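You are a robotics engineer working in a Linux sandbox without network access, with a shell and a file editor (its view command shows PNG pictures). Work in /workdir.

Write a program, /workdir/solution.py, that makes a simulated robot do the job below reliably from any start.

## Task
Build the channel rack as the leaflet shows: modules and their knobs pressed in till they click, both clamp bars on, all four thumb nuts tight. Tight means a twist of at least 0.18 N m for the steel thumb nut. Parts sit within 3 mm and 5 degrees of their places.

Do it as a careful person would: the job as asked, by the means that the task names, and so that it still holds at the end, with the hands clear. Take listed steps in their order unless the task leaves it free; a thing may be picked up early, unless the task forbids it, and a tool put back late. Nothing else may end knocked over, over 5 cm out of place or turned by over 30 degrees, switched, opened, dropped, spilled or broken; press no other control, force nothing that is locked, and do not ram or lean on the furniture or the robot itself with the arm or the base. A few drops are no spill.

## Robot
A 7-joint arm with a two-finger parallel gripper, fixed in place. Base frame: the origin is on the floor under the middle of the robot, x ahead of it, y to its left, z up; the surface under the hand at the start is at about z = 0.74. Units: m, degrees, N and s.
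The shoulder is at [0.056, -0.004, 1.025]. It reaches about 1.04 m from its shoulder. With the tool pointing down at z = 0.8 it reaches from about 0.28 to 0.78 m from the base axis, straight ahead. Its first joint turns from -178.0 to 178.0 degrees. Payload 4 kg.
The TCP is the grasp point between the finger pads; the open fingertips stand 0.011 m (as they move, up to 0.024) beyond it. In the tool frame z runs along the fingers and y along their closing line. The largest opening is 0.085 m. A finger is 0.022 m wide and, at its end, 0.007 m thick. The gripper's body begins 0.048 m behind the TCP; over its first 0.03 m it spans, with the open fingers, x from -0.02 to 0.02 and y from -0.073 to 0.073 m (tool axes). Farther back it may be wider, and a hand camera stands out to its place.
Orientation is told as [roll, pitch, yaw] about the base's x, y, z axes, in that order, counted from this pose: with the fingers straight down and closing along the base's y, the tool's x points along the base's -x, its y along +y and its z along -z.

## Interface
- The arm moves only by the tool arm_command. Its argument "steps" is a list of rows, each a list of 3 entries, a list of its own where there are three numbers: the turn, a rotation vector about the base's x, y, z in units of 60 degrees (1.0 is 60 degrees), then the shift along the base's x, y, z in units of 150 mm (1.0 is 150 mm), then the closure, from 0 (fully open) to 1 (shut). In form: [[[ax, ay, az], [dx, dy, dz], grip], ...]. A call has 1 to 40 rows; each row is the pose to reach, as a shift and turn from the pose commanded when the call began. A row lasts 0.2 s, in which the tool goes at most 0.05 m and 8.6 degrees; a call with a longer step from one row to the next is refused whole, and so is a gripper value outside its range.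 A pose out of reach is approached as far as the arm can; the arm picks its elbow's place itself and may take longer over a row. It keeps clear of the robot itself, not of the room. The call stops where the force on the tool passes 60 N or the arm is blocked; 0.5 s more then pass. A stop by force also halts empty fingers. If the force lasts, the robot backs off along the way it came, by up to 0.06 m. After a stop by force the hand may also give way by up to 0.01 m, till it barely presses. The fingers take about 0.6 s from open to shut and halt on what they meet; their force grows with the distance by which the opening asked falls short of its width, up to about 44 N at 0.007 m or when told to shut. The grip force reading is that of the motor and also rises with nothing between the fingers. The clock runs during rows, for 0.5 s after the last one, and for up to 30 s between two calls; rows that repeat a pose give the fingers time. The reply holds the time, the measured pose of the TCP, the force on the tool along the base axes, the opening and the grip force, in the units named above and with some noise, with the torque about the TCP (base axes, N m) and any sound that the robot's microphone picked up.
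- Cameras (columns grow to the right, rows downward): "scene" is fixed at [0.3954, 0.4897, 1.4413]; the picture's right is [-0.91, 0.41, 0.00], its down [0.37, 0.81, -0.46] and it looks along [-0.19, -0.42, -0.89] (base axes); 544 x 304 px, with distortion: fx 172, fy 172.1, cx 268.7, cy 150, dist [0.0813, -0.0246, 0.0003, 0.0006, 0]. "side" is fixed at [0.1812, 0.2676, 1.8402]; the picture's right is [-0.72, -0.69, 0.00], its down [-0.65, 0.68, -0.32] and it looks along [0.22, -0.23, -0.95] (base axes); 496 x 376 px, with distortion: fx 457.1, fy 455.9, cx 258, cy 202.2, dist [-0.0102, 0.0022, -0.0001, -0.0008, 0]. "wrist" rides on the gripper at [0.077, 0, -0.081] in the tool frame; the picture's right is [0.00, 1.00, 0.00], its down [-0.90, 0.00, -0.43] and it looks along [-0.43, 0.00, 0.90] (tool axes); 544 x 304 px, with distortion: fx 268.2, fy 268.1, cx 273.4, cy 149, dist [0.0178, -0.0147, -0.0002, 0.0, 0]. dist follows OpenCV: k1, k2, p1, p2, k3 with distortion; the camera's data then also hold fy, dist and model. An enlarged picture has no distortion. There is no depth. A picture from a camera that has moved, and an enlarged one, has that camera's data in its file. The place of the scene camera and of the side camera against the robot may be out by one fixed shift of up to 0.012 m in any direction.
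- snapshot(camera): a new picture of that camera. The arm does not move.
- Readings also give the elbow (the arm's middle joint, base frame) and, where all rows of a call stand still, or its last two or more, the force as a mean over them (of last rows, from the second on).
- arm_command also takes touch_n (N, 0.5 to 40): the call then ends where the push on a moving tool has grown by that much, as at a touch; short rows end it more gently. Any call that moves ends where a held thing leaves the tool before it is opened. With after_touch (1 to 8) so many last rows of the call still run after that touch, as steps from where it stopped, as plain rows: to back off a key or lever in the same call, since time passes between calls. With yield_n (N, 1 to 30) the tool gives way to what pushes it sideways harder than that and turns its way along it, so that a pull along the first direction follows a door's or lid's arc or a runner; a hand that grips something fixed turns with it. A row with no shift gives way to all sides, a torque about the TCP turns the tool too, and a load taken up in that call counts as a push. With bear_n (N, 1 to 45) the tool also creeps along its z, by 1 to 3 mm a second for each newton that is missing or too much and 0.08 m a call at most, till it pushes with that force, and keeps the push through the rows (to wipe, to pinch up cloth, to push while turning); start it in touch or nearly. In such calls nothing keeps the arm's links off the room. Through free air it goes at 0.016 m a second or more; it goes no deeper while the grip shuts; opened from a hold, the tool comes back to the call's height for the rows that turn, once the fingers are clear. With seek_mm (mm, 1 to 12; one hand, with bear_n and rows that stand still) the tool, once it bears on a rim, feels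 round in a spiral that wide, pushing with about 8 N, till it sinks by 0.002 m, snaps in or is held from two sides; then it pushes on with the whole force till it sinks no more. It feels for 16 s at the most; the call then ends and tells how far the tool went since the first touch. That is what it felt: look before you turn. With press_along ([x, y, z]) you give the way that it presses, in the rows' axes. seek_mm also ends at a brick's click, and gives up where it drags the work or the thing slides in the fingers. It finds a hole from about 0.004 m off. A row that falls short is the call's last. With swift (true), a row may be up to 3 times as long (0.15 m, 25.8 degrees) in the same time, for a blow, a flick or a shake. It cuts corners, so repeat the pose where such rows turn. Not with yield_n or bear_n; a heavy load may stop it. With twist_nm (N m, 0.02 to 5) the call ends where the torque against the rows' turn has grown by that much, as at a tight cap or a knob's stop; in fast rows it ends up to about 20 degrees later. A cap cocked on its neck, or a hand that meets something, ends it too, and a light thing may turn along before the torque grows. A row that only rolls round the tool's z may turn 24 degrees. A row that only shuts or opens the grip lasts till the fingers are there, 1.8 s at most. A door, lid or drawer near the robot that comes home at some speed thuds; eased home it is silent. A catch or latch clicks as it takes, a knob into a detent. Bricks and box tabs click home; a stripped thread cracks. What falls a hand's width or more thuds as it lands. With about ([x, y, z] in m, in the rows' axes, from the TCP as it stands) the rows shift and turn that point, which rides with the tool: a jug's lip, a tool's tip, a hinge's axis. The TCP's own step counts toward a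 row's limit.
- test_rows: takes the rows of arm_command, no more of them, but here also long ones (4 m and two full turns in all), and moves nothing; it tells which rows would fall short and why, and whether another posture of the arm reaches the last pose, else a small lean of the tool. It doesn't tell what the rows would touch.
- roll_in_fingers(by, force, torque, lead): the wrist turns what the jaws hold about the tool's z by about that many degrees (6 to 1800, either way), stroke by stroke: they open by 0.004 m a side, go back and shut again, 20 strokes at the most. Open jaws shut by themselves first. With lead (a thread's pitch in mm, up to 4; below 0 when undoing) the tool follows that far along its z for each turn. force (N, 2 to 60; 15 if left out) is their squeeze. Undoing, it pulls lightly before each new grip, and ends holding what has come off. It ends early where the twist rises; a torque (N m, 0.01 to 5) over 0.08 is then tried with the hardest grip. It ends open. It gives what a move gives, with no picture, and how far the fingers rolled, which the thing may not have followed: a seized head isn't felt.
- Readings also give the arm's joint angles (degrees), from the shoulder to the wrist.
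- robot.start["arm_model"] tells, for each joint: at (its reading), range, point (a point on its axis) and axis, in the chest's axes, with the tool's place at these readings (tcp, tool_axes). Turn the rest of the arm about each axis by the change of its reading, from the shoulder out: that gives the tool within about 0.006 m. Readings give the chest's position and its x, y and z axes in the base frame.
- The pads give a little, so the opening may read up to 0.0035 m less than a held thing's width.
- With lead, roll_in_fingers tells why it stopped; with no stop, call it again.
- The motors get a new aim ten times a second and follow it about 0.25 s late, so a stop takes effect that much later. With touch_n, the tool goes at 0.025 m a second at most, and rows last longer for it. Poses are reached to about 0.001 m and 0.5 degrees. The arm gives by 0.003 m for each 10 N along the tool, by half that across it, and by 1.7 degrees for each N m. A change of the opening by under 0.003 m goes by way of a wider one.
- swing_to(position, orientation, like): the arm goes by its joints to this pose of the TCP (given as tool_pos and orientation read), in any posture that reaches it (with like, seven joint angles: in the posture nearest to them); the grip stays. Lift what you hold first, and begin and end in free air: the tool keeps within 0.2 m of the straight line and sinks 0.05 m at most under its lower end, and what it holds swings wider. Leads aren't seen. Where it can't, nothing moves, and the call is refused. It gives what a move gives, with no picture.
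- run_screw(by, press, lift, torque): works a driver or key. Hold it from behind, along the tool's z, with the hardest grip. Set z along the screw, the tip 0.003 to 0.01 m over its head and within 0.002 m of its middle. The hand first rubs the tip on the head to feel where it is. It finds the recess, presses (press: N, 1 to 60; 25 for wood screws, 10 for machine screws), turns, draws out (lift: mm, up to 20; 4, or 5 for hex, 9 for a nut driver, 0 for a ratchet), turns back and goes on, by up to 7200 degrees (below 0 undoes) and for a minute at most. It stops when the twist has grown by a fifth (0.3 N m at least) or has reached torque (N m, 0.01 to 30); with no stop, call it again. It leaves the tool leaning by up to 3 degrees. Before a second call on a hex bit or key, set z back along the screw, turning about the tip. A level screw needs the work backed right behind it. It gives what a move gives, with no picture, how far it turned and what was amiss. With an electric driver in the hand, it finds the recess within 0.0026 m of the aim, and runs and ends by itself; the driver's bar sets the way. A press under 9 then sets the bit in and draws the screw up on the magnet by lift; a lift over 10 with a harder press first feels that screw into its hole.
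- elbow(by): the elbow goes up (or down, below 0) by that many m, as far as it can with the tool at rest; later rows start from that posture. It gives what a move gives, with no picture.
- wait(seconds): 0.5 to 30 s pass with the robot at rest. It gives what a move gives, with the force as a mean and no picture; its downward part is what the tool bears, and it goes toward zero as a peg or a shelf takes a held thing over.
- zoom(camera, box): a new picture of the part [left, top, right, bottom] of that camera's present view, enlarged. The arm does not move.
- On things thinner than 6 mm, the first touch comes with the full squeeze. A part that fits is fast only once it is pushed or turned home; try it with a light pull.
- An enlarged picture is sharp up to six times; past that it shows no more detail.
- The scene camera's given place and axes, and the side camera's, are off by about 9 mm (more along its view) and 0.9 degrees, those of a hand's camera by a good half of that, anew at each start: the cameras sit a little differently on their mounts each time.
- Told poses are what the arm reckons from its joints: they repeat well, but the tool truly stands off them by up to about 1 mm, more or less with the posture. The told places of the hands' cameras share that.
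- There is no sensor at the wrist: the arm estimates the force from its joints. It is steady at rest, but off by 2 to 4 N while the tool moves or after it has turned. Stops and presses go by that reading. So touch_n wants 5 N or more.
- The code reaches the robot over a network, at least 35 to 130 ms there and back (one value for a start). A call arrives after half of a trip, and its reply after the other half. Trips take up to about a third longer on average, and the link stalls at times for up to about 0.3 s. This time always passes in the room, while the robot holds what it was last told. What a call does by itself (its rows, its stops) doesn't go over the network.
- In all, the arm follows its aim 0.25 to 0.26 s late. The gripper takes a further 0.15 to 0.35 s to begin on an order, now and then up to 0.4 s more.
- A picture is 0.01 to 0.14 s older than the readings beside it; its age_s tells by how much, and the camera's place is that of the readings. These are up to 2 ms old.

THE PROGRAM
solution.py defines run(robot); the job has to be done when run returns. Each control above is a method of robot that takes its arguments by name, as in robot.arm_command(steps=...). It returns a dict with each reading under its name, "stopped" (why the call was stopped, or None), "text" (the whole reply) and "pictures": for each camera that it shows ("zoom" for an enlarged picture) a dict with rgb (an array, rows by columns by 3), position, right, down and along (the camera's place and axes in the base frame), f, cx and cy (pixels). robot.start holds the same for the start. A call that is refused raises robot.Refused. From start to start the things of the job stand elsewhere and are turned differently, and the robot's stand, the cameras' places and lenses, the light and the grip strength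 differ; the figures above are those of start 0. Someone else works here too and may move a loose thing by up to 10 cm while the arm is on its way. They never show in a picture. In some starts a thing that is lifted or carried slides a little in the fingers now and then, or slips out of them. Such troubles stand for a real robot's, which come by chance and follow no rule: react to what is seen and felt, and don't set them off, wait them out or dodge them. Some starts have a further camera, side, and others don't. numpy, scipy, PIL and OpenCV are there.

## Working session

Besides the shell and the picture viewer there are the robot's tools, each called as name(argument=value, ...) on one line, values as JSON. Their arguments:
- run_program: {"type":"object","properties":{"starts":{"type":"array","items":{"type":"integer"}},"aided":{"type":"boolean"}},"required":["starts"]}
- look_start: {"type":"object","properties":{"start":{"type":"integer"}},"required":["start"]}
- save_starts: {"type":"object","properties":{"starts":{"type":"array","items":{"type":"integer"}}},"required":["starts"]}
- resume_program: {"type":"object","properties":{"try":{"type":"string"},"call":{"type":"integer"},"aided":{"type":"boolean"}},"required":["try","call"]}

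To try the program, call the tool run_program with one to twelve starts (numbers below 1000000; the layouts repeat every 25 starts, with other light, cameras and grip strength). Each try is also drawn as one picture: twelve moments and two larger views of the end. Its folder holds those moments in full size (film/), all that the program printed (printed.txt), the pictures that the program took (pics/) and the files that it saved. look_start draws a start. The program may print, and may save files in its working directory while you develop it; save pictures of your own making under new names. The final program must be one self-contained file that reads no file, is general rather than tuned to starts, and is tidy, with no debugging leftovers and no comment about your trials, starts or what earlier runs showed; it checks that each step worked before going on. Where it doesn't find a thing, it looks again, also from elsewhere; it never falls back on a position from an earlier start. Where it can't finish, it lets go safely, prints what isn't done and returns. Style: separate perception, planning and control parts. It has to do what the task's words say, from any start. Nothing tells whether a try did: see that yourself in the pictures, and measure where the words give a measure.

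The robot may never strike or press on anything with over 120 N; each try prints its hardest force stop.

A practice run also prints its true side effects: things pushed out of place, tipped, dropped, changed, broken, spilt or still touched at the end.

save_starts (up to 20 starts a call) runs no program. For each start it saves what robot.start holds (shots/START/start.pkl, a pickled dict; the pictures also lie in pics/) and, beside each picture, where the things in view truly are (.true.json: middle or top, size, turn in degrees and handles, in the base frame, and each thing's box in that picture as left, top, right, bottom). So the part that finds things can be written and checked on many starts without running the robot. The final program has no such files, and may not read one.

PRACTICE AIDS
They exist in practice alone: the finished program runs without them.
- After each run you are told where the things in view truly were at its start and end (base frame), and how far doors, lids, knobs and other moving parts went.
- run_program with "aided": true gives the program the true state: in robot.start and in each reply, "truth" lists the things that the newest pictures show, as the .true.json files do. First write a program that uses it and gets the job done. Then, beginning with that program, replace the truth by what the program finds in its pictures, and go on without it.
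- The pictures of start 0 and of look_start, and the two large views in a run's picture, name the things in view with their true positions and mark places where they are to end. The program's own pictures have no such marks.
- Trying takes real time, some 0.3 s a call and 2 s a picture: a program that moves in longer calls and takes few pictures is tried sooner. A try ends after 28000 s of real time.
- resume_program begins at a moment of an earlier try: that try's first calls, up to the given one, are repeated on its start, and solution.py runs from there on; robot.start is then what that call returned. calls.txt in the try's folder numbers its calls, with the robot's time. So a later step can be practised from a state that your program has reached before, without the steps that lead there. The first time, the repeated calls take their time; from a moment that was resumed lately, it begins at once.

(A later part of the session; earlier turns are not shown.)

```bash
cd /workdir && cat src/30_kin.py src/40_plan.py
```

```text
# ======================================================================================
# Planning
# ======================================================================================

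ROW_SECONDS = 0.2


class Kinematics:
    """The arm's joint model, used to choose postures and to test reach."""

    LIMIT_MARGIN = np.array([8.0, 6.0, 8.0, 1.0, 8.0, 4.0, 8.0])

    def __init__(self, start):
        model = start["arm_model"]
        chest = pose(np.array(start["chest axes"]).T, start["chest position"])
        self.rest = np.array(model["at"], float)
        self.range = np.array(model["range"], float)
        self.points = apply(chest, model["point"])
        self.axes = unit(np.array(model["axis"]) @ chest[:3, :3].T)
        self.tool = chest @ pose(np.array(model["tool_axes"]).T, model["tcp"])
        self.column = self.points[0, :2]
        self.shoulder = np.r_[self.column, self.points[1, 2]]
        self.upper = np.linalg.norm(self.points[3] - self.points[1])
        self.fore = np.linalg.norm(self.points[5] - self.points[3])
        self.hand = np.linalg.norm(self.tool[:3, 3] - self.points[5])
        self.nearest, self.farthest = 0.25, self.upper + self.fore - 0.012

    def forward(self, joints):
        """Tool pose and Jacobian at the given joint angles."""
        frame, points, axes = np.eye(4), [], []
        for point, axis, angle in zip(self.points, self.axes, np.radians(joints - self.rest)):
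            points.append(frame[:3, :3] @ point + frame[:3, 3])
            axes.append(frame[:3, :3] @ axis)
            rotation = cv2.Rodrigues(axis * angle)[0]
            frame = frame @ pose(rotation, point - rotation @ point)
        tool = frame @ self.tool
        return tool, np.c_[np.cross(axes, tool[:3, 3] - np.array(points)), axes].T

    def azimuth(self, position):
        return bearing(np.asarray(position)[:2] - self.column)

    def spans(self, tool):
        wrist = tool[:3, 3] - self.hand * tool[:3, 2] - self.shoulder
        outward = tool[:2, 3] - self.column
        return (wrist[:2] @ unit(outward) > 0.18 and np.linalg.norm(outward) > 0.17
                and self.nearest < np.linalg.norm(wrist) < self.farthest)

    def drawn_in(self, tool):
        """The pose, shifted level so that the arm is neither stretched out nor has its upper arm upright."""
        wrist = tool[:3, 3] - self.hand * tool[:3, 2] - self.shoulder
        forward, up = self.upper * np.sin(np.radians(10.0)), self.upper * np.cos(np.radians(10.0))
        low = max(forward + np.sqrt(max(self.fore ** 2 - min(wrist[2] - up, 0.0) ** 2, 0.0)), self.nearest)
        high = np.sqrt(max(self.farthest ** 2 - wrist[2] ** 2, low ** 2))
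        radius = np.linalg.norm(wrist[:2])
        return shift(*wrist[:2] * (np.clip(radius, low, high) / radius - 1.0)) @ tool

    def posture(self, tool):
        """Joint angles for a tool pose with the elbow as high as it can be, or None."""
        if not self.spans(tool):
            return None
        wrist = tool[:3, 3] - self.hand * tool[:3, 2] - self.shoulder
        span, base = np.linalg.norm(wrist), bearing(wrist)
        bend = np.arccos((span ** 2 - self.upper ** 2 - self.fore ** 2) / (2 * self.upper * self.fore))
        lift = np.arccos(wrist[2] / span) - np.arctan2(self.fore * np.sin(bend), self.upper + self.fore * np.cos(bend))
        local = (turn("y", -np.degrees(lift + bend)) @ turn("z", -base) @ tool)[:3, :3]
        spin = np.degrees(np.arctan2(local[2, 1], -local[2, 0]))
        seed = np.array([base, np.degrees(lift), 0.0, np.degrees(bend), -bearing(local[:, 2]),
                         np.degrees(np.arccos(np.clip(local[2, 2], -1, 1))), wrap(180.0 - spin)])
        for swivel in (0.0, 20.0, -20.0, 40.0, -40.0):
            joints = self._solve(tool, seed, swivel)
            if joints is None:
                return None
            inside = np.minimum(joints - self.range[:, 0], self.range[:, 1] - joints) >= self.LIMIT_MARGIN
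            if not inside[:6].all() or joints[5] < 10.0:
                if swivel == 0.0:
                    return None
            elif inside[6]:
                return joints
        return None

    def _solve(self, tool, seed, swivel):
        joints, free = seed.copy(), [0, 1, 3, 4, 5, 6]
        joints[2] = swivel
        for _ in range(30):
            now, jacobian = self.forward(joints)
            error = np.r_[tool[:3, 3] - now[:3, 3], cv2.Rodrigues(tool[:3, :3] @ now[:3, :3].T)[0].ravel()]
            if np.linalg.norm(error) < 3e-4:
                return wrap(joints)
            jacobian = jacobian[:, free]
            step = np.degrees(np.linalg.solve(jacobian.T @ jacobian + 1e-6 * np.eye(6), jacobian.T @ error))
            joints[free] += step * min(1.0, 20.0 / np.abs(step).max())
        return None


def viewing_pose(target, distance, heading, slant):
    """Tool pose from which the camera sees the target above the fingers, looking outward by `slant`."""
    tool = hand_pose((0.0, 0.0, 0.0), heading, slant + 15.0)
    ray = np.array([-np.sin(np.radians(15.0)), 0.0, np.cos(np.radians(15.0))])
    return shift(*(np.asarray(target) - apply(tool, CAMERA_MOUNT[:3, 3] + distance * ray))) @ tool


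@dataclass(frozen=True)
class Step:
    """One part that the leaflet names, and its spot on the rack."""
    kind: str
    x: float
    y: float
    colour: str = ""
    where: str = ""

    def __str__(self):
        return f"{self.colour or self.where} {self.kind}"


SIDES = {"back": 1, "front": -1, "left": -1, "right": 1}
STEPS = ([Step("module", slot_x(i), 0.0, colour) for i, colour in enumerate(LEAFLET_ORDER)]
         + [Step("knob", slot_x(LEAFLET_ORDER.index(colour)), SHAFT_Y, colour) for colour in KNOB_COLOURS]
         + [Step("bar", 0.0, SIDES[side] * STUD_AT[1], where=side) for side in ("back", "front")]
         + [Step("nut", SIDES[end] * STUD_AT[0], SIDES[side] * STUD_AT[1], where=f"{side} {end}")
            for side, end in (("back", "left"), ("front", "right"), ("back", "right"), ("front", "left"))])


def top_points(blocks, step=5 * MM):
    """Points that cover the top faces of the boxes."""
    faces = []
    for low, high in blocks:
        xs, ys = (np.linspace(low[k], high[k], int(np.ceil((high[k] - low[k]) / step)) + 1) for k in (0, 1))
        faces.append(np.stack(np.meshgrid(xs, ys, [high[2]]), axis=-1).reshape(-1, 3))
    return np.vstack(faces)


class Scene:
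    """What is known of the table: the rack, the furniture round it, and the loose and the fitted parts."""

    SHAPES = {"module": top_points(BLOCKS["module"][[0, 2, 3]]), "bar": top_points(BLOCKS["bar"]),
              "knob": np.vstack([ring(KNOB_RADIUS), ring(5 * MM, 6)]),
              "nut": np.vstack([ring(NUT_RADIUS, 24), ring(7 * MM, 8)])}
    CASE = top_points([centred(RACK)] + [centred((6 * MM, 6 * MM, 0), x, y, STUD_HEIGHT)
                                         for x, y in corners(-STUD_AT, STUD_AT)], 7 * MM)
    BOARD = top_points([centred((*LEAFLET, 0), y=LEAFLET[1] / 2)], 12 * MM)
    RIM = rectangle(*(TRAY[:2] - TRAY_WALL), step=3 * MM, trim=0.0)[:, :3]

    def __init__(self, rack):
        self.rack = rack
        self.leaflet = self.room = None
        self.trays, self.loose, self.fitted = [], [], {}

    @property
    def table(self):
        return self.rack[2, 3] - RACK[2]

    @property
    def back(self):
        """The bearing from the rack's front to its back."""
        return yaw_of(self.rack) + 90.0

    def surface(self, frame):
        """The height of the table, or of a tray's floor, under a pose."""
        on_tray = any((np.abs(apply(inverse(tray), frame[:3, 3])[:2]) < TRAY[:2] / 2).all() for tray in self.trays)
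        return self.table + TRAY_FLOOR * on_tray

    def standing(self, kind, frame):
        """The pose of a part that stands upright at the given spot."""
        return upright((*frame[:2, 3], self.surface(frame) + HEIGHT[kind]), yaw_of(frame))

    def place(self, step):
        """Where a step's part belongs."""
        return self.rack @ shift(step.x, step.y, FITTED_HEIGHT[step.kind])

    def outline(self):
        """The rack's outline with what is fitted so far."""
        modules, knobs = ([LEAFLET_ORDER.index(step.colour) for step in self.fitted if step.kind == kind]
                          for kind in ("module", "knob"))
        return rack_outline(modules, knobs, [SIDES[step.where] for step in self.fitted if step.kind == "bar"])

    def parts(self):
        return self.loose + list(self.fitted.values())

    def unaccounted(self, kind):
        """The colours of the parts of a kind that are neither fitted nor known to lie somewhere."""
        colours = [step.colour for step in STEPS if step.kind == kind]
        for thing in self.parts():
            if thing.kind == kind:
                colours.remove(thing.colour)
        return colours

    def move_rack(self, rack):
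        self.rack = rack
        for step, thing in self.fitted.items():
            thing.pose = self.place(step)

    def obstacles(self, without=None):
        foot = self.leaflet
        if foot is None:
            foot = self.rack @ shift(0.0, 0.11, -RACK[2]) @ turn("x", LEAFLET_SLOPE)
        prop = foot @ shift(y=LEAFLET[1]) @ turn("x", -2 * LEAFLET_SLOPE)
        clouds = [apply(self.rack, self.CASE), apply(foot, self.BOARD), apply(prop, self.BOARD)]
        clouds += [apply(tray, self.RIM) for tray in self.trays]
        clouds += [apply(thing.pose, self.SHAPES[thing.kind]) for thing in self.parts() if thing is not without]
        return np.vstack(clouds)


def clearance(frame, blocks, points, enough=0.05):
    """The least distance from the boxes, held at `frame`, to the points; below 0 where they overlap."""
    local = apply(inverse(frame), points)
    least = enough
    for low, high in blocks:
        gaps = np.maximum(low - local, local - high)
        gaps = gaps[gaps.max(axis=1) < least]
        if len(gaps):
            least = min(least, (np.linalg.norm(np.maximum(gaps, 0), axis=1) + np.minimum(gaps.max(axis=1), 0)).min())
    return float(least)


def nearby(points, position, radius):
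    return points[np.abs(points[:, :2] - position[:2]).max(axis=1) < radius]


def eased(seconds):
    """Shares of the way, one for each row, that start and end gently."""
    count = max(1, int(np.ceil(seconds * np.pi / 2 / ROW_SECONDS)))
    return (1 - np.cos(np.pi * np.arange(1, count + 1) / count)) / 2


def between(start, goal, shares):
    way = goal[:3, 3] - start[:3, 3]
    rotation = Rotation.from_matrix(goal[:3, :3] @ start[:3, :3].T).as_rotvec()
    return [pose(Rotation.from_rotvec(rotation * share).as_matrix() @ start[:3, :3], start[:3, 3] + way * share)
            for share in shares]


def straight(start, goal, speed, spin):
    """Rows along the straight line between two poses."""
    seconds = max(np.linalg.norm(goal[:3, 3] - start[:3, 3]) / speed, angle_between(start, goal) / spin)
    return between(start, goal, eased(seconds))


@dataclass
class Load:
    """A part in the fingers, its pose in the tool frame and its width between the pads.

    The part's own pose stays that of the spot it was taken from.
    """
    thing: Thing
    seat: np.ndarray
    width: float


def squared(seat, width):
    """How a part sits once the shutting pads have turned it square to themselves."""
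    pads = shift(z=fingertip(width) - 5 * MM)
    return pads @ turn("x", -np.degrees(np.arcsin(seat[1, 2]))) @ inverse(pads) @ seat


@dataclass
class Grip:
    """A planned grasp: tool pose, width of the part there, and whether it can be fitted without a new grasp."""
    tool: np.ndarray
    width: float
    direct: bool


class Planner:
    """Chooses views, grasps and routes that the arm can reach and that clear the scene."""

    SPEED, SPIN = 0.22, 40.0
    HOVER, CRUISE = 80 * MM, 92 * MM
    GAP = 14 * MM

    def __init__(self, kinematics, scene):
        self.kinematics, self.scene = kinematics, scene

    def arc(self, start, goal, wrist_angle, pace):
        """Rows that swing the tool round the arm's column without winding the last joint past its stop."""
        def polar(tool):
            azimuth = self.kinematics.azimuth(tool[:3, 3])
            radius = np.linalg.norm(tool[:2, 3] - self.kinematics.column)
            return np.array([azimuth, radius, tool[2, 3], wrap(yaw_of(tool) - azimuth)])

        first, last = polar(start), polar(goal)
        first[3] = wrist_angle + wrap(first[3] - wrist_angle)
        leans = [(turn("z", -yaw_of(tool)) @ tool)[:3, :3] for tool in (start, goal)]
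        lean = Rotation.from_matrix(leans[1] @ leans[0].T).as_rotvec()
        way = last - first
        length = np.linalg.norm([np.radians(way[0]) * max(first[1], last[1]), way[1], way[2]])
        angle = np.hypot(way[0] + way[3], np.degrees(np.linalg.norm(lean)))
        rows = []
        for share in eased(max(length / self.SPEED, angle / self.SPIN) / pace):
            azimuth, radius, height, twist = first + share * way
            rows.append(upright((*self.kinematics.column, height), azimuth) @ upright((radius, 0.0, 0.0), twist)
                        @ pose(Rotation.from_rotvec(lean * share).as_matrix() @ leans[0]))
        return rows

    def route(self, start, wrist_angle, goal, opening, load=None):
        """The lowest rows that go up, across and down to the goal clear of everything, or None.

        The way across lies higher than a module stands, since loose parts may have been moved.
        """
        points = self.scene.obstacles(load and load.thing)
        blocks, pace = hand_blocks(opening), 0.7 if load else 1.0

        def room(tool):
            near = nearby(points, tool[:3, 3], 0.35)
            gap = clearance(tool, blocks, near)
            return min(gap, clearance(tool @ load.seat, BLOCKS[load.thing.kind], near)) if load else gap

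        def lowest(tool):
            ends = [extent(load.thing.kind, tool @ load.seat, 0.0)] if load else []
            return min(points[:, 2].min() for points in ends + [apply(tool, finger_blocks(opening)[:, 1])])

        floor = min(room(start), room(goal), 10 * MM) - 2 * MM
        cruise = self.scene.table + self.CRUISE if apart(start, goal) > 0.03 else 0.0
        low, high = sorted((start[2, 3], goal[2, 3]))
        for height in [low] + list(high + np.array([0.0, 0.02, 0.04, 0.07, 0.1, 0.14, 0.2, 0.28])):
            ends = [raised(tool, max(height - tool[2, 3], 0.0)) for tool in (start, goal)]
            across = [self.kinematics.drawn_in(tool) for tool in self.arc(*ends, wrist_angle, pace)]
            if not all(lowest(tool) > cruise and room(tool) > 20 * MM for tool in across[::2] + across[-1:]):
                continue
            ends = [self.kinematics.drawn_in(tool) for tool in ends]
            up, down = (straight(a, b, self.SPEED * pace, self.SPIN) for a, b in ((start, ends[0]), (ends[1], goal)))
            if all(room(tool) > floor for tool in up + down):
                return up + across + down
        return None

    def recess(self, tool):
        """A high pose over the same side of the table, at which the arm is at ease."""
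        azimuth = np.clip(self.kinematics.azimuth(tool[:3, 3]), -120.0, 120.0)
        return upright((*self.kinematics.column, 0.0), azimuth) @ hand_pose((0.42, 0.0, self.scene.table + 0.36), 0.0)

    def usable(self, tool, opening, margin=20 * MM, without=None):
        return (self.kinematics.spans(tool) and self.kinematics.posture(tool) is not None
                and clearance(tool, hand_blocks(opening), self.scene.obstacles(without)) > margin)

    def view(self, target, distance, headings, slants, opening):
        """The first of the given viewing poses that the arm can take, or None."""
        poses = [viewing_pose(target, distance, heading, slant) for slant in slants for heading in headings]
        poses.sort(key=lambda tool: apart(tool, self.kinematics.drawn_in(tool)) > 0.02)
        return next((tool for tool in poses if self.usable(tool, opening)), None)

    def grasps(self, thing):
        """Every way to take the part, as (cost, tool pose, width of the part there)."""
        if thing.kind == "module":
            frame = thing.pose @ shift(0.0, HANDLE_Y, 3 * MM)
            ways = [(cost, frame @ turn("z", heading), HANDLE[0] if heading % 180 else HANDLE[1])
                    for cost, heading in ((0.0, 90), (8.0, -90), (6.0, 0), (6.0, 180))]
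        elif thing.kind == "bar":
            ways = [(abs(x) / (4 * MM) + abs(roll) / 2, thing.pose @ shift(x, 0.0, 1.5 * MM - BAR[2]) @ turn("x", roll)
                     @ shift(z=abs(roll) * 0.15 * MM) @ turn("z", heading), BAR[1])
                    for x in (0.0, -SLOT_PITCH / 2, SLOT_PITCH / 2) for heading in (0, 180) for roll in range(-12, 13, 6)]
        else:
            depth, width = (13 * MM, 2 * KNOB_RADIUS) if thing.kind == "knob" else (KNURL_HEIGHT, 2 * NUT_RADIUS)
            frame = upright(thing.pose[:3, 3] - depth * UP, self.kinematics.azimuth(thing.pose[:3, 3]))
            ways = [(abs(heading) / 60 + abs(x) / MM, frame @ turn("z", heading) @ shift(x=x), width)
                    for heading in range(-150, 151, 10) for x in (0.0, -3 * MM, 3 * MM)]
        for (cost, frame, width), lean in itertools.product(ways, range(-45, 46, 5)):
            corner = np.clip(lean / 20, -1, 1) * 6 * MM
            lift = (FINGER_HALF_WIDTH - abs(corner)) * abs(np.sin(np.radians(lean)))
            tool = frame @ hand_pose((0.0, 0.0, lift), 0.0, lean) @ shift(corner, 0.0, -fingertip(width))
            yield cost + abs(lean) / (3 if lean > 0 else 2), tool, width

    def room_for_hand(self, tool, opening, points):
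        """The room round the fingers, up to 6 mm, on the way down to a pose; the body needs 4 mm more."""
        stops = [raised(tool, height) for height in (0.0, self.HOVER / 2, self.HOVER)]
        if not all(self.kinematics.spans(stop) for stop in stops):
            return -1.0
        fingers, body = finger_blocks(opening), body_blocks(opening)
        return min(min(clearance(stop, fingers, points, 6 * MM), clearance(stop, body, points, 10 * MM) - 4 * MM)
                   for stop in stops)

    def delivery(self, kind, seat, width, place, points):
        """The part's pose at its place, turned as its symmetry allows so that the hand fits there, or None."""
        if kind in ("knob", "nut"):
            natural = self.scene.back - yaw_of(place @ inverse(seat))
            turns = natural + np.array([0.0, 20.0, -20.0, 45.0, -45.0, 90.0, -90.0])
        else:
            turns = (0.0, 180.0) if kind == "bar" else (0.0,)
        for angle in turns:
            tool = place @ turn("z", angle) @ inverse(seat)
            if self.room_for_hand(tool, width + 8 * MM, points) > 1.0 * MM and self.kinematics.posture(tool) is not None:
                return place @ turn("z", angle)
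        return None

    def grasp(self, thing, place):
        """The best reachable grip that leaves room round the hand, or None."""
        obstacles = self.scene.obstacles(thing)
        points, points_there = (nearby(obstacles, frame[:3, 3], 0.35) for frame in (thing.pose, place))
        best, least = None, np.inf
        for cost, tool, width in sorted(self.grasps(thing), key=lambda option: option[0]):
            if cost >= least:
                break
            room = self.room_for_hand(tool, width + self.GAP, points)
            cost += 2.0 * (6.0 - room / MM)
            if room < 1.0 * MM or cost >= least or self.kinematics.posture(tool) is None:
                continue
            seat = squared(inverse(tool) @ thing.pose, width)
            direct = self.delivery(thing.kind, seat, width, place, points_there) is not None
            cost += 0.0 if direct else 15.0
            if cost < least:
                best, least = Grip(tool, width, direct), cost
        return best

    def nut_grip(self, nut, heading):
        """Tool pose that stands squarely on the axis of a nut, with the pads round its knurl."""
        return hand_pose(nut[:3, 3] + (fingertip(2 * NUT_RADIUS) - KNURL_HEIGHT + MM) * UP, heading)

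    def sweep(self, nut, opening, without):
        """The first heading and the angle of the longest clockwise stroke that clears the scene, or None."""
        points = nearby(self.scene.obstacles(without), nut[:3, 3], 0.35)
        headings = self.kinematics.azimuth(nut[:3, 3]) + np.arange(147.0, -148.0, -21.0)
        tools = [self.nut_grip(nut, heading) for heading in headings]
        rooms = [-1.0 if self.kinematics.posture(tool) is None else self.room_for_hand(tool, opening, points)
                 for tool in tools]
        for count in (9, 7, 5, 4):
            firsts = sorted(range(len(headings) - count + 1), key=lambda i: abs(2 * i + count - len(headings)))
            for first in firsts:
                if min(rooms[first:first + count]) > 1.0 * MM:
                    return headings[first], 21.0 * (count - 1)
        return None

    def resting_place(self, load, home):
        """A clear spot within easy reach to set the load down on, as the part's pose there, or None."""
        thing, scene = load.thing, self.scene
        points = scene.obstacles(thing)
        spine, radius = ([(0, y, 0) for y in (-0.04, 0, 0.04)], 0.03) if thing.kind == "module" else ([(0, 0, 0)], 0.022)
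        places = []
        for x, y in itertools.product(np.arange(-0.48, 0.481, 0.015), np.arange(-0.2, 0.121, 0.015)):
            spot = apply(scene.rack, (x, y, HEIGHT[thing.kind] + TRAY_FLOOR - RACK[2]))
            reach = np.linalg.norm(spot[:2] - self.kinematics.column)
            for twist in (0.0, 45.0, -45.0, 90.0, -90.0) if thing.kind == "module" else (0.0,):
                place = upright(spot, self.kinematics.azimuth(spot) + twist - yaw_of(inverse(load.seat)))
                if 0.38 < reach < 0.66 and scene.room.at(apply(place, spine)).min() > radius:
                    places.append((apart(place, thing.pose) + abs(twist) / 900 + max(reach - 0.58, 0.0) * 3, place))
        for _, place in sorted(places, key=lambda option: option[0]):
            tool = place @ inverse(load.seat)
            if clearance(place, BLOCKS[thing.kind] + [[0, 0, -1], [0, 0, 1]], points) < 18 * MM:
                continue
            if self.usable(tool, 0.04, 12 * MM, thing) and self.kinematics.spans(raised(tool, self.HOVER)):
                grip = self.grasp(replace(thing, pose=place), home)
                if grip is not None and grip.direct:
                    return place
        return None
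```

```bash
cd /workdir && cat src/50_arm.py src/60_job.py
```

```text
# ======================================================================================
# Control
# ======================================================================================


class Trouble(Exception):
    """A step did not come out as planned; the caller looks again and retries."""


class Mislaid(Trouble):
    """A part does not lie as it was thought to."""

    def __init__(self, message, thing):
        super().__init__(message)
        self.thing = thing


class Impasse(Exception):
    """The job can't be taken any further."""


class Arm:
    """Moves the tool to poses in the frame that the hand camera measures in."""

    STRAIGHT_DOWN = np.diag([-1.0, 1.0, -1.0])
    MOST_ROWS, ROLL_STEP = 40, 22.0
    GIVE = 0.42 * MM  # how far the commanded pose runs ahead for each newton of push

    def __init__(self, robot):
        self.robot = robot
        self.kinematics = Kinematics(robot.start)
        self.closure = 0.0
        self.bias = np.zeros(3)
        self.sounds = ""
        self.read(robot.start)
        self.commanded = self.told.copy()

    def read(self, reply):
        rotation = Rotation.from_euler("xyz", reply["orientation"], degrees=True).as_matrix()
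        self.told = pose(rotation @ self.STRAIGHT_DOWN, reply["tool_pos"])
        self.force = np.array(reply.get("mean force", reply["wrist_force"]), float)
        self.opening = float(reply["gripper_width"])
        self.joints = np.array(reply["joint angles"], float)
        self.stopped = reply["stopped"]
        self.text = reply["text"]
        self.sounds += " " + str(reply.get("heard", ""))

    @property
    def pose(self):
        return shift(*-self.bias) @ self.told

    @property
    def aim(self):
        return shift(*-self.bias) @ self.commanded

    def follow(self, poses, **options):
        """Runs one row for each pose. Returns whether all of them ran."""
        while poses:
            told = [shift(*self.bias) @ tool for tool in poses[:self.MOST_ROWS]]
            told = told[:1] + list(itertools.takewhile(lambda tool: angle_between(self.commanded, tool) < 172.0, told[1:]))
            poses = poses[len(told):]
            turns = Rotation.from_matrix([tool[:3, :3] @ self.commanded[:3, :3].T for tool in told])
            rows = [[(rotation / 60).tolist(), ((tool[:3, 3] - self.commanded[:3, 3]) / 0.15).tolist(), self.closure]
                    for tool, rotation in zip(told, turns.as_rotvec(degrees=True))]
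            self.read(self.robot.arm_command(steps=rows, **options))
            if self.stopped or "out of reach" in self.text:
                self.commanded = self.nearest_on(self.commanded, told[-1])
                return False
            self.commanded = told[-1]
            if "bear_n" in options:
                self.commanded = raised(self.told, -self.GIVE * options["bear_n"])
        return True

    def settle(self):
        """In free air: takes the measured pose for the commanded one if the two have come apart."""
        self.commanded = self.nearest_on(self.commanded, self.commanded)

    def nearest_on(self, start, end):
        """Where the commanded pose is left when the tool halts on its way along a line."""
        way = unit(end[:3, 3] - start[:3, 3])
        spot = pose(end[:3, :3], end[:3, 3] + way * ((self.told[:3, 3] - end[:3, 3]) @ way))
        close = np.linalg.norm(spot[:3, 3] - self.told[:3, 3]) < 1.5 * MM and angle_between(spot, self.told) < 1.0
        return spot if close else self.told.copy()

    def move(self, goal, speed=0.12, spin=25.0, **options):
        return self.follow(straight(self.aim, goal, speed, spin), **options)

    def feel(self, goal, force, speed=0.025):
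        """Goes toward the goal till the tool meets that force. Returns how far above the goal it ended."""
        count = max(1, int(np.ceil(np.linalg.norm(goal[:3, 3] - self.aim[:3, 3]) / (speed * ROW_SECONDS))))
        self.follow(between(self.aim, goal, np.arange(1, count + 1) / count) + [goal], touch_n=force)
        return self.pose[2, 3] - goal[2, 3]

    def hold(self, rows, **options):
        return self.follow([self.aim] * rows, **options)

    def seek(self, radius, force):
        """Bears down and feels round for a hole, then lets the push go."""
        self.hold(2, bear_n=force, seek_mm=radius / MM, press_along=[0.0, 0.0, -1.0])
        self.move(self.pose)

    def roll(self, goal, **options):
        """Sets the tool on the goal's axis, then rolls it round that axis to the goal."""
        angle = wrap(yaw_of(goal) - yaw_of(self.aim))
        count = int(np.ceil(abs(angle) / self.ROLL_STEP))
        return self.follow([goal @ turn("z", rest) for rest in np.linspace(angle, 0.0, count + 1)], **options)

    def prepare_opening(self, width):
        """Sets the opening that the fingers take during the next move."""
        self.closure = float(np.clip(1.0 - width / FULL_OPENING, 0.0, 1.0))

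    def set_opening(self, width):
        self.prepare_opening(width)
        self.hold(2)

    def swing(self, target, joints):
        """Goes by the joints to the target, in the given posture."""
        goal = shift(*self.bias) @ target
        angles = Rotation.from_matrix(goal[:3, :3] @ self.STRAIGHT_DOWN).as_euler("xyz", degrees=True)
        try:
            self.read(self.robot.swing_to(position=goal[:3, 3].tolist(), orientation=angles.tolist(),
                                          like=joints.tolist()))
        except self.robot.Refused:
            return False
        arrived = not self.stopped and np.linalg.norm(self.told[:3, 3] - goal[:3, 3]) < 3 * MM
        self.commanded = goal if arrived else self.told.copy()
        return arrived

    def lift_elbow(self):
        """Undoes the sideways drift of the elbow that turning moves bring about."""
        self.read(self.robot.elbow(by=0.3))

    def rest(self, seconds=0.5):
        self.read(self.robot.wait(seconds=seconds))


class HandCamera:
    """Takes enlarged, undistorted pictures with the camera on the hand."""

    WHOLE, MIDDLE, HALVES = (0, 0, 544, 304), (107, 0, 437, 186), ((0, 0, 330, 186), (214, 0, 544, 186))

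    def __init__(self, arm):
        self.arm = arm
        self.correction = None
        lens = arm.robot.start["pictures"]["wrist"]
        self.f, self.centre = lens["f"], np.array([lens["cx"], lens["cy"]])
        self.size = np.array(lens["rgb"].shape[1::-1])

    def take(self, box):
        picture = self.arm.robot.zoom(camera="wrist", box=[int(round(edge)) for edge in box])["pictures"]["zoom"]
        view = View(picture, self.arm.opening, self.correction)
        self.arm.bias = self.arm.told[:3, 3] - view.tool[:3, 3]
        return view

    def frame(self, points):
        """The closest picture that holds the given points."""
        camera = self.arm.pose @ CAMERA_MOUNT @ (np.eye(4) if self.correction is None else self.correction)
        local = apply(inverse(camera), points)
        pixels = np.clip(self.centre + self.f * local[:, :2] / np.maximum(local[:, 2:], 0.02), 0, self.size)
        half = self.size / 2 * np.clip((np.ptp(pixels, axis=0) / self.size).max(), 1 / 6, 1.0)
        middle = np.clip((pixels.min(axis=0) + pixels.max(axis=0)) / 2, half, self.size - half)
        return self.take(np.r_[middle - half, middle + half])


class Surveyor:
    """Gets about the table, looks at things and keeps the scene up to date."""

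    # Place along the rack, distance, heading and slant of the views that calibrate the hand camera.
    CALIBRATION_VIEWS = ((0.0, 0.42, 0, 0), (-0.11, 0.22, 0, -5), (0.11, 0.22, 0, -5), (0.03, 0.27, 90, -20),
                         (0.0, 0.30, 150, 10), (0.0, 0.26, -40, 20), (0.0, 0.28, -90, -15), (0.0, 0.30, -140, -25))
    # Rounds of spots in the rack's frame to look at; each later round sees the table from elsewhere.
    ROUNDS = (((0.0, 0.15), (-0.38, 0.15), (-0.38, -0.02), (-0.38, -0.19), (0.0, -0.17), (0.38, -0.19), (0.38, -0.02),
               (0.38, 0.17)),
              ((0.5, 0.25), (0.55, 0.06), (0.5, -0.12), (0.22, -0.24), (0.25, -0.08), (0.25, 0.1), (0.0, 0.08),
               (-0.25, 0.1), (-0.25, -0.08), (-0.22, -0.24), (-0.5, -0.12), (-0.55, 0.06), (-0.5, 0.25)))

    def __init__(self, robot):
        self.arm = Arm(robot)
        self.camera = HandCamera(self.arm)
        self.kinematics = self.arm.kinematics
        self.scene = self.planner = self.load = None

    def travel(self, goal):
        """Goes to the goal clear of everything. If the arm runs into its own limits, it unwinds and goes on."""
        arm = self.arm
        for _ in range(2):
            rows = self.planner.route(arm.aim, arm.joints[6], goal, arm.opening, self.load)
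            if rows is not None and arm.follow(rows):
                arm.settle()
                posture = self.kinematics.posture(goal)
                if posture is not None and posture[2] == 0.0 and abs(arm.joints[2]) > 22.0:
                    arm.lift_elbow()
                return
            if rows is not None and arm.stopped:
                raise Trouble("the arm stopped on its way")
            self.unwind(goal)
        raise Trouble("the arm can't get there")

    def unwind(self, goal):
        """Rises clear of the table and takes the arm's plainest posture on the goal's side."""
        note("UNWIND", self.arm.joints)
        arm, recess = self.arm, self.planner.recess(goal)
        height = max(self.scene.table + 0.24 - arm.aim[2, 3], 0.0)
        arm.move(self.kinematics.drawn_in(raised(arm.aim, height)))
        if not arm.swing(recess, self.kinematics.posture(recess)):
            arm.lift_elbow()

    def look_from(self, target, distance, headings, slants):
        """Brings the camera to bear on the target. Returns whether it got there."""
        tool = self.planner.view(target, distance, headings, slants, self.arm.opening)
        if tool is None:
            return False
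        self.travel(tool)
        return True

    def find_rack(self):
        free = Planner(self.kinematics, None)
        for azimuth in (-20.0, 10.0, -50.0, 40.0, -80.0):
            middle = upright((*self.kinematics.column, TABLE_HEIGHT + RACK[2]), azimuth) @ upright((0.52, 0, 0), -90.0)
            tool = viewing_pose(middle[:3, 3], 0.5, azimuth, 0.0)
            above = raised(self.arm.aim, tool[2, 3] - self.arm.aim[2, 3])
            self.arm.follow(straight(self.arm.aim, above, free.SPEED, free.SPIN)
                            + free.arc(above, tool, self.arm.joints[6], 1.0))
            rack = find_rack(self.camera.take(HandCamera.WHOLE), rack_outline(), middle)
            if rack is not None:
                self.scene = Scene(rack)
                self.planner = Planner(self.kinematics, self.scene)
                return
        raise Trouble("the rack is not in sight")

    def calibrate(self):
        """Measures the rack from all round, which also shows how the camera sits on the hand."""
        views, fits = [], []
        for x, distance, heading, slant in self.CALIBRATION_VIEWS:
            rack, back = self.scene.rack, self.scene.back
            if not self.look_from(apply(rack, (x, 0, 0)), distance, (back + heading, back + 0.8 * heading),
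                                  (slant, slant / 2, 0, 10, -10)):
                continue
            view = self.camera.frame(apply(rack, corners((-0.2, -0.1, 0), (0.2, 0.1, 0))))
            _, start = search([view], rack_outline(), rack, 25 * MM, np.arange(-3.0, 3.1))[0]
            fit = fit_pose([view], rack_outline(), start, (20, 20, 10, 1.5, 1.5, 3),
                           reaches=np.array([3, 2, 1.5, 0.8, 0.5, 0.35]) * MM)
            if fit.support > 0.7:
                views.append(view)
                fits.append(fit)
                if len(fits) == 1:
                    self.scene.rack = upright(fit.pose[:3, 3], yaw_of(fit.pose))
        if len(fits) < 4:
            raise Trouble("too few good views of the rack")
        self.camera.correction, self.scene.rack, misfit = calibrate_hand_camera(views, fits)
        note("calibrated", len(fits), misfit * 100)

    def look_round(self, spots):
        """Pictures of the given spots, with the rack masked."""
        scene, views = self.scene, []
        for x, y in spots:
            target = apply(scene.rack, (x, y, -0.05))
            azimuth = self.kinematics.azimuth(target)
            headings = (scene.back, scene.back + wrap(azimuth - scene.back) / 2, azimuth)
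            if self.look_from(target, 0.45, headings, (0, 10, -10, 20, -20, 30, -30, 40)):
                views += [self.without_rack(self.camera.take(box)) for box in HandCamera.HALVES]
        return views

    def without_rack(self, view):
        view.cover(self.scene.rack, *centred(RACK))
        for thing in self.scene.fitted.values():
            for low, high in BLOCKS[thing.kind]:
                view.cover(thing.pose, low - MM, high + MM)
        return view

    def mask(self, view):
        """Masks the load, and those fitted parts that are not in the rack's outline."""
        if self.load:
            for low, high in BLOCKS[self.load.thing.kind]:
                view.cover(view.tool @ self.load.seat, low - 1.5 * MM, high + 1.5 * MM)
        for thing in self.scene.fitted.values():
            for low, high in {"module": BLOCKS["module"][2:3], "knob": ()}.get(thing.kind, BLOCKS[thing.kind]):
                view.cover(thing.pose, low - MM, high + MM)
        return view

    def fit_rack(self, view):
        return fit_pose([self.mask(view)], self.scene.outline(), self.scene.rack, (2, 2, 0.5, 0.2, 0.2, 0.5))

    def check_colour(self, thing):
        """Looks aslant at a part whose colour glare has washed out."""
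        azimuth = self.kinematics.azimuth(thing.pose[:3, 3])
        for heading, slant in ((0, 45), (70, 45), (-70, 45), (0, -40)):
            if not washed_out(thing.rgb):
                return
            if self.look_from(thing.pose[:3, 3], 0.32, azimuth + heading + np.array([0, 25, -25]), (slant, 0.75 * slant)):
                rgb, _ = paint([self.camera.frame(extent(thing.kind, thing.pose))], thing.pose, PAINT_SPOTS[thing.kind])
                note("colour", thing.kind, thing.rgb, rgb)
                thing.rgb = max(thing.rgb, rgb, key=chroma)

    def take_in(self, kind, views):
        """Adds those parts of a kind to the scene that the views show and that were not accounted for."""
        scene = self.scene
        wanted = scene.unaccounted(kind)
        if not wanted:
            return
        if kind == "bar":
            found = find_bars(views, scene.rack @ shift(0.0, -0.16, BAR_REST_HEIGHT - RACK[2]), 0.12,
                              np.arange(-14.0, 14.1, 0.5))
        else:
            found = [replace(thing, pose=scene.standing(kind, thing.pose)) for thing in find_things(kind, views, scene.table)]
        found = [thing for thing in found
                 if all(apart(thing.pose, known.pose) > 15 * MM for known in scene.loose if known.kind == kind)]
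        if any(wanted):
            for thing in found:
                self.check_colour(thing)
            found = name_colours(found, wanted)
        scene.loose += found[:len(wanted)]
        note("found", kind, len(found), "of", len(wanted))

    def explore(self):
        """Finds the rack, the furniture round it and all parts."""
        self.find_rack()
        self.calibrate()
        scene, views = self.scene, []
        if self.look_from(apply(scene.rack, (0.0, 0.25, 0.05)), 0.5, [scene.back], (30, 40, 20)):
            scene.leaflet = find_leaflet(self.camera.take(HandCamera.WHOLE), scene.rack)
        for spots in self.ROUNDS:
            views += self.look_round(spots)
            scene.trays, scene.room, scene.loose = find_trays(views, scene.rack), Room(views, scene.rack), []
            for kind in BLOCKS:
                self.take_in(kind, views)
            note("survey", len(scene.trays), len(scene.loose), scene.leaflet is not None)
            if len(scene.trays) == 2 and len(scene.loose) == len(STEPS):
                return

    def search_near(self, kind, spot):
        """Looks for a missing part round a spot."""
        target = np.r_[spot[:2], self.scene.table + HEIGHT[kind]]
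        azimuth, views = self.kinematics.azimuth(target), []
        for distance, turns in ((0.33, (0, 30, -30)), (0.36, (70, 45, 20)), (0.36, (-70, -45, -20))):
            if self.scene.unaccounted(kind) and self.look_from(target, distance, azimuth + np.array(turns),
                                                               (0, 10, -10, 20, 30, 40)):
                views += [self.without_rack(self.camera.take(box)) for box in (HandCamera.WHOLE, HandCamera.MIDDLE)]
                self.take_in(kind, views)

    def locate(self, step):
        """The loose part for a step. If none is known, it looks over the whole table again."""
        scene, views = self.scene, []
        for spots in self.ROUNDS + (None,):
            things = [thing for thing in scene.loose if (thing.kind, thing.colour) == (step.kind, step.colour)]
            if things:
                return min(things, key=lambda thing: apart(thing.pose, scene.place(step)))
            if spots:
                views += self.look_round(spots)
                self.take_in(step.kind, views)
        raise Impasse("it is nowhere to be seen")


class Handler(Surveyor):
    """Picks parts up, carries them and sets them down."""

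    # How far a standing part may differ from what is expected (mm and degrees), and the turns to search.
    LEEWAY = {"module": ((5, 5, 0.5, 0.7, 0.7, 4), np.arange(-6.0, 6.1, 2.0)),
              "knob": ((5, 5, 0.3, 0.01, 0.01, 0.01), (0.0,)),
              "nut": ((5, 5, 0.3, 0.01, 0.01, 0.01), (0.0,)),
              "bar": ((0.01, 5, 0.3, 0.01, 0.01, 1), (-1.0, 0.0, 1.0))}

    def look_closely(self, thing):
        """Measures a part from above it."""
        view = self.camera.frame(extent(thing.kind, thing.pose, 20 * MM))
        radius = (0.0, 3 * MM) if thing.kind == "bar" else 12 * MM
        fit = measure(outline_of(thing), view, thing.pose, radius, *self.LEEWAY[thing.kind])
        note("close look", thing, fit, thing.pose)
        if fit.support < 0.6:
            raise Mislaid("it is not where it was seen", thing)
        thing.pose = upright(fit.pose[:3, 3], yaw_of(fit.pose)) if tilt_of(fit.pose) < 3.0 else fit.pose

    def measure_bar(self, thing):
        """Measures a bar against the rack, in one picture that shows both its holes and the studs."""
        scene = self.scene
        middle = (thing.pose[:3, 3] + scene.rack[:3, 3]) / 2
        if not self.look_from(middle, 0.27, [scene.back], (0, 10, -10, -20, 20, -30)):
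            raise Trouble("there is no view of it")
        view = self.camera.frame(np.vstack([extent("bar", thing.pose, 25 * MM), apply(scene.rack, corners(*centred(RACK)))]))
        bar = measure(bar_outline, view, thing.pose, 10 * MM, (5, 5, 1, 0.01, 0.2, 2), np.arange(-2.0, 2.1, 0.5))
        rack = self.fit_rack(view)
        note("bar look", thing, bar, thing.pose)
        note("bar rack", None, rack, scene.rack)
        if bar.support < 0.7:
            raise Mislaid("it is not where it was seen", thing)
        seen = scene.rack @ inverse(rack.pose) @ bar.pose
        thing.pose = upright((*seen[:2, 3], thing.pose[2, 3]), yaw_of(seen))

    def pick(self, thing, place):
        """Takes the part between the fingers and lifts it. Returns the grip."""
        arm = self.arm
        if thing.kind == "bar":
            self.measure_bar(thing)
        for _ in range(3):
            grip, before = self.planner.grasp(thing, place), thing.pose
            if grip is None:
                raise Mislaid("there is no way to grasp it", thing)
            arm.prepare_opening(grip.width + Planner.GAP)
            self.travel(raised(grip.tool, Planner.HOVER))
            self.look_closely(thing)
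            if apart(before, thing.pose) < 5 * MM:
                break
        tool = thing.pose @ inverse(before) @ grip.tool
        arm.move(raised(tool, 26 * MM))
        if arm.feel(tool, 7.0) > 3 * MM:
            raise Mislaid("the fingers met something", thing)
        arm.set_opening(0.0)
        if abs(arm.opening - grip.width) > 4 * MM:
            raise Mislaid("the fingers missed it", thing)
        self.load = Load(thing, squared(inverse(arm.pose) @ thing.pose, grip.width), grip.width)
        note("gripped", thing, pv(self.load.seat), arm.opening, tilt_of(tool @ turn("x", 180)))
        if not arm.move(raised(arm.aim, 25 * MM), speed=0.06):
            raise Trouble("it did not come along")
        return grip

    def holding(self):
        return self.load is not None and abs(self.arm.opening - self.load.width) < 5 * MM

    def check_load(self):
        """Measures how the part sits in the fingers. Returns how far any corner of it has shifted."""
        load = self.load
        if not self.holding():
            raise Trouble("it has left the fingers")
        view = self.camera.frame(extent(load.thing.kind, self.arm.pose @ load.seat, 14 * MM))
        fit = measure_in_fingers(view, load.thing, load.seat)
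        note("in hand", load.thing, fit, view.tool @ load.seat)
        if fit.support < 0.6:
            raise Trouble("it is not seen in the fingers")
        before, load.seat = load.seat, inverse(view.tool) @ fit.pose
        return np.linalg.norm(extent(load.thing.kind, before) - extent(load.thing.kind, load.seat), axis=1).max()

    def lower(self, goal, force, speed=0.025):
        """Brings the load toward the goal till it meets that force. Returns how far above the goal it ended."""
        left = self.arm.feel(goal @ inverse(self.load.seat), force, speed)
        if not self.holding():
            raise Trouble("it has left the fingers")
        return left

    def let_go(self):
        """Opens the fingers a little and draws them straight up."""
        load, self.load = self.load, None
        load.thing.pose = self.arm.pose @ load.seat
        self.arm.set_opening(load.width + 9 * MM)
        self.arm.move(raised(self.arm.aim, Planner.HOVER))

    def set_down(self, home):
        """Stands the load on a free spot where it can be taken with a better grip, or else where it came from."""
        thing = self.load.thing
        place = None if thing.kind == "bar" else self.planner.resting_place(self.load, home)
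        place = thing.pose if place is None else place
        self.travel(raised(place, 25 * MM) @ inverse(self.load.seat))
        with contextlib.suppress(Trouble):
            self.check_load()
        self.arm.move(raised(place, 8 * MM) @ inverse(self.load.seat), speed=0.05)
        self.lower(raised(place, -12 * MM), 6.0, speed=0.012)
        self.let_go()
        thing.pose = upright((*thing.pose[:2, 3], place[2, 3]), yaw_of(thing.pose))
        if thing.kind != "bar":
            thing.pose = self.scene.standing(thing.kind, thing.pose)
        note("set down", thing, pv(thing.pose))

    def back_off(self):
        """Draws the hand straight up from whatever it was doing; empty fingers open first."""
        arm = self.arm
        if not self.holding():
            arm.set_opening(min(arm.opening + 9 * MM, FULL_OPENING))
        height = self.scene.table + 0.19 - arm.aim[2, 3]
        if height > 0.0:
            arm.move(raised(arm.aim, min(height, Planner.HOVER)), speed=0.06)
```

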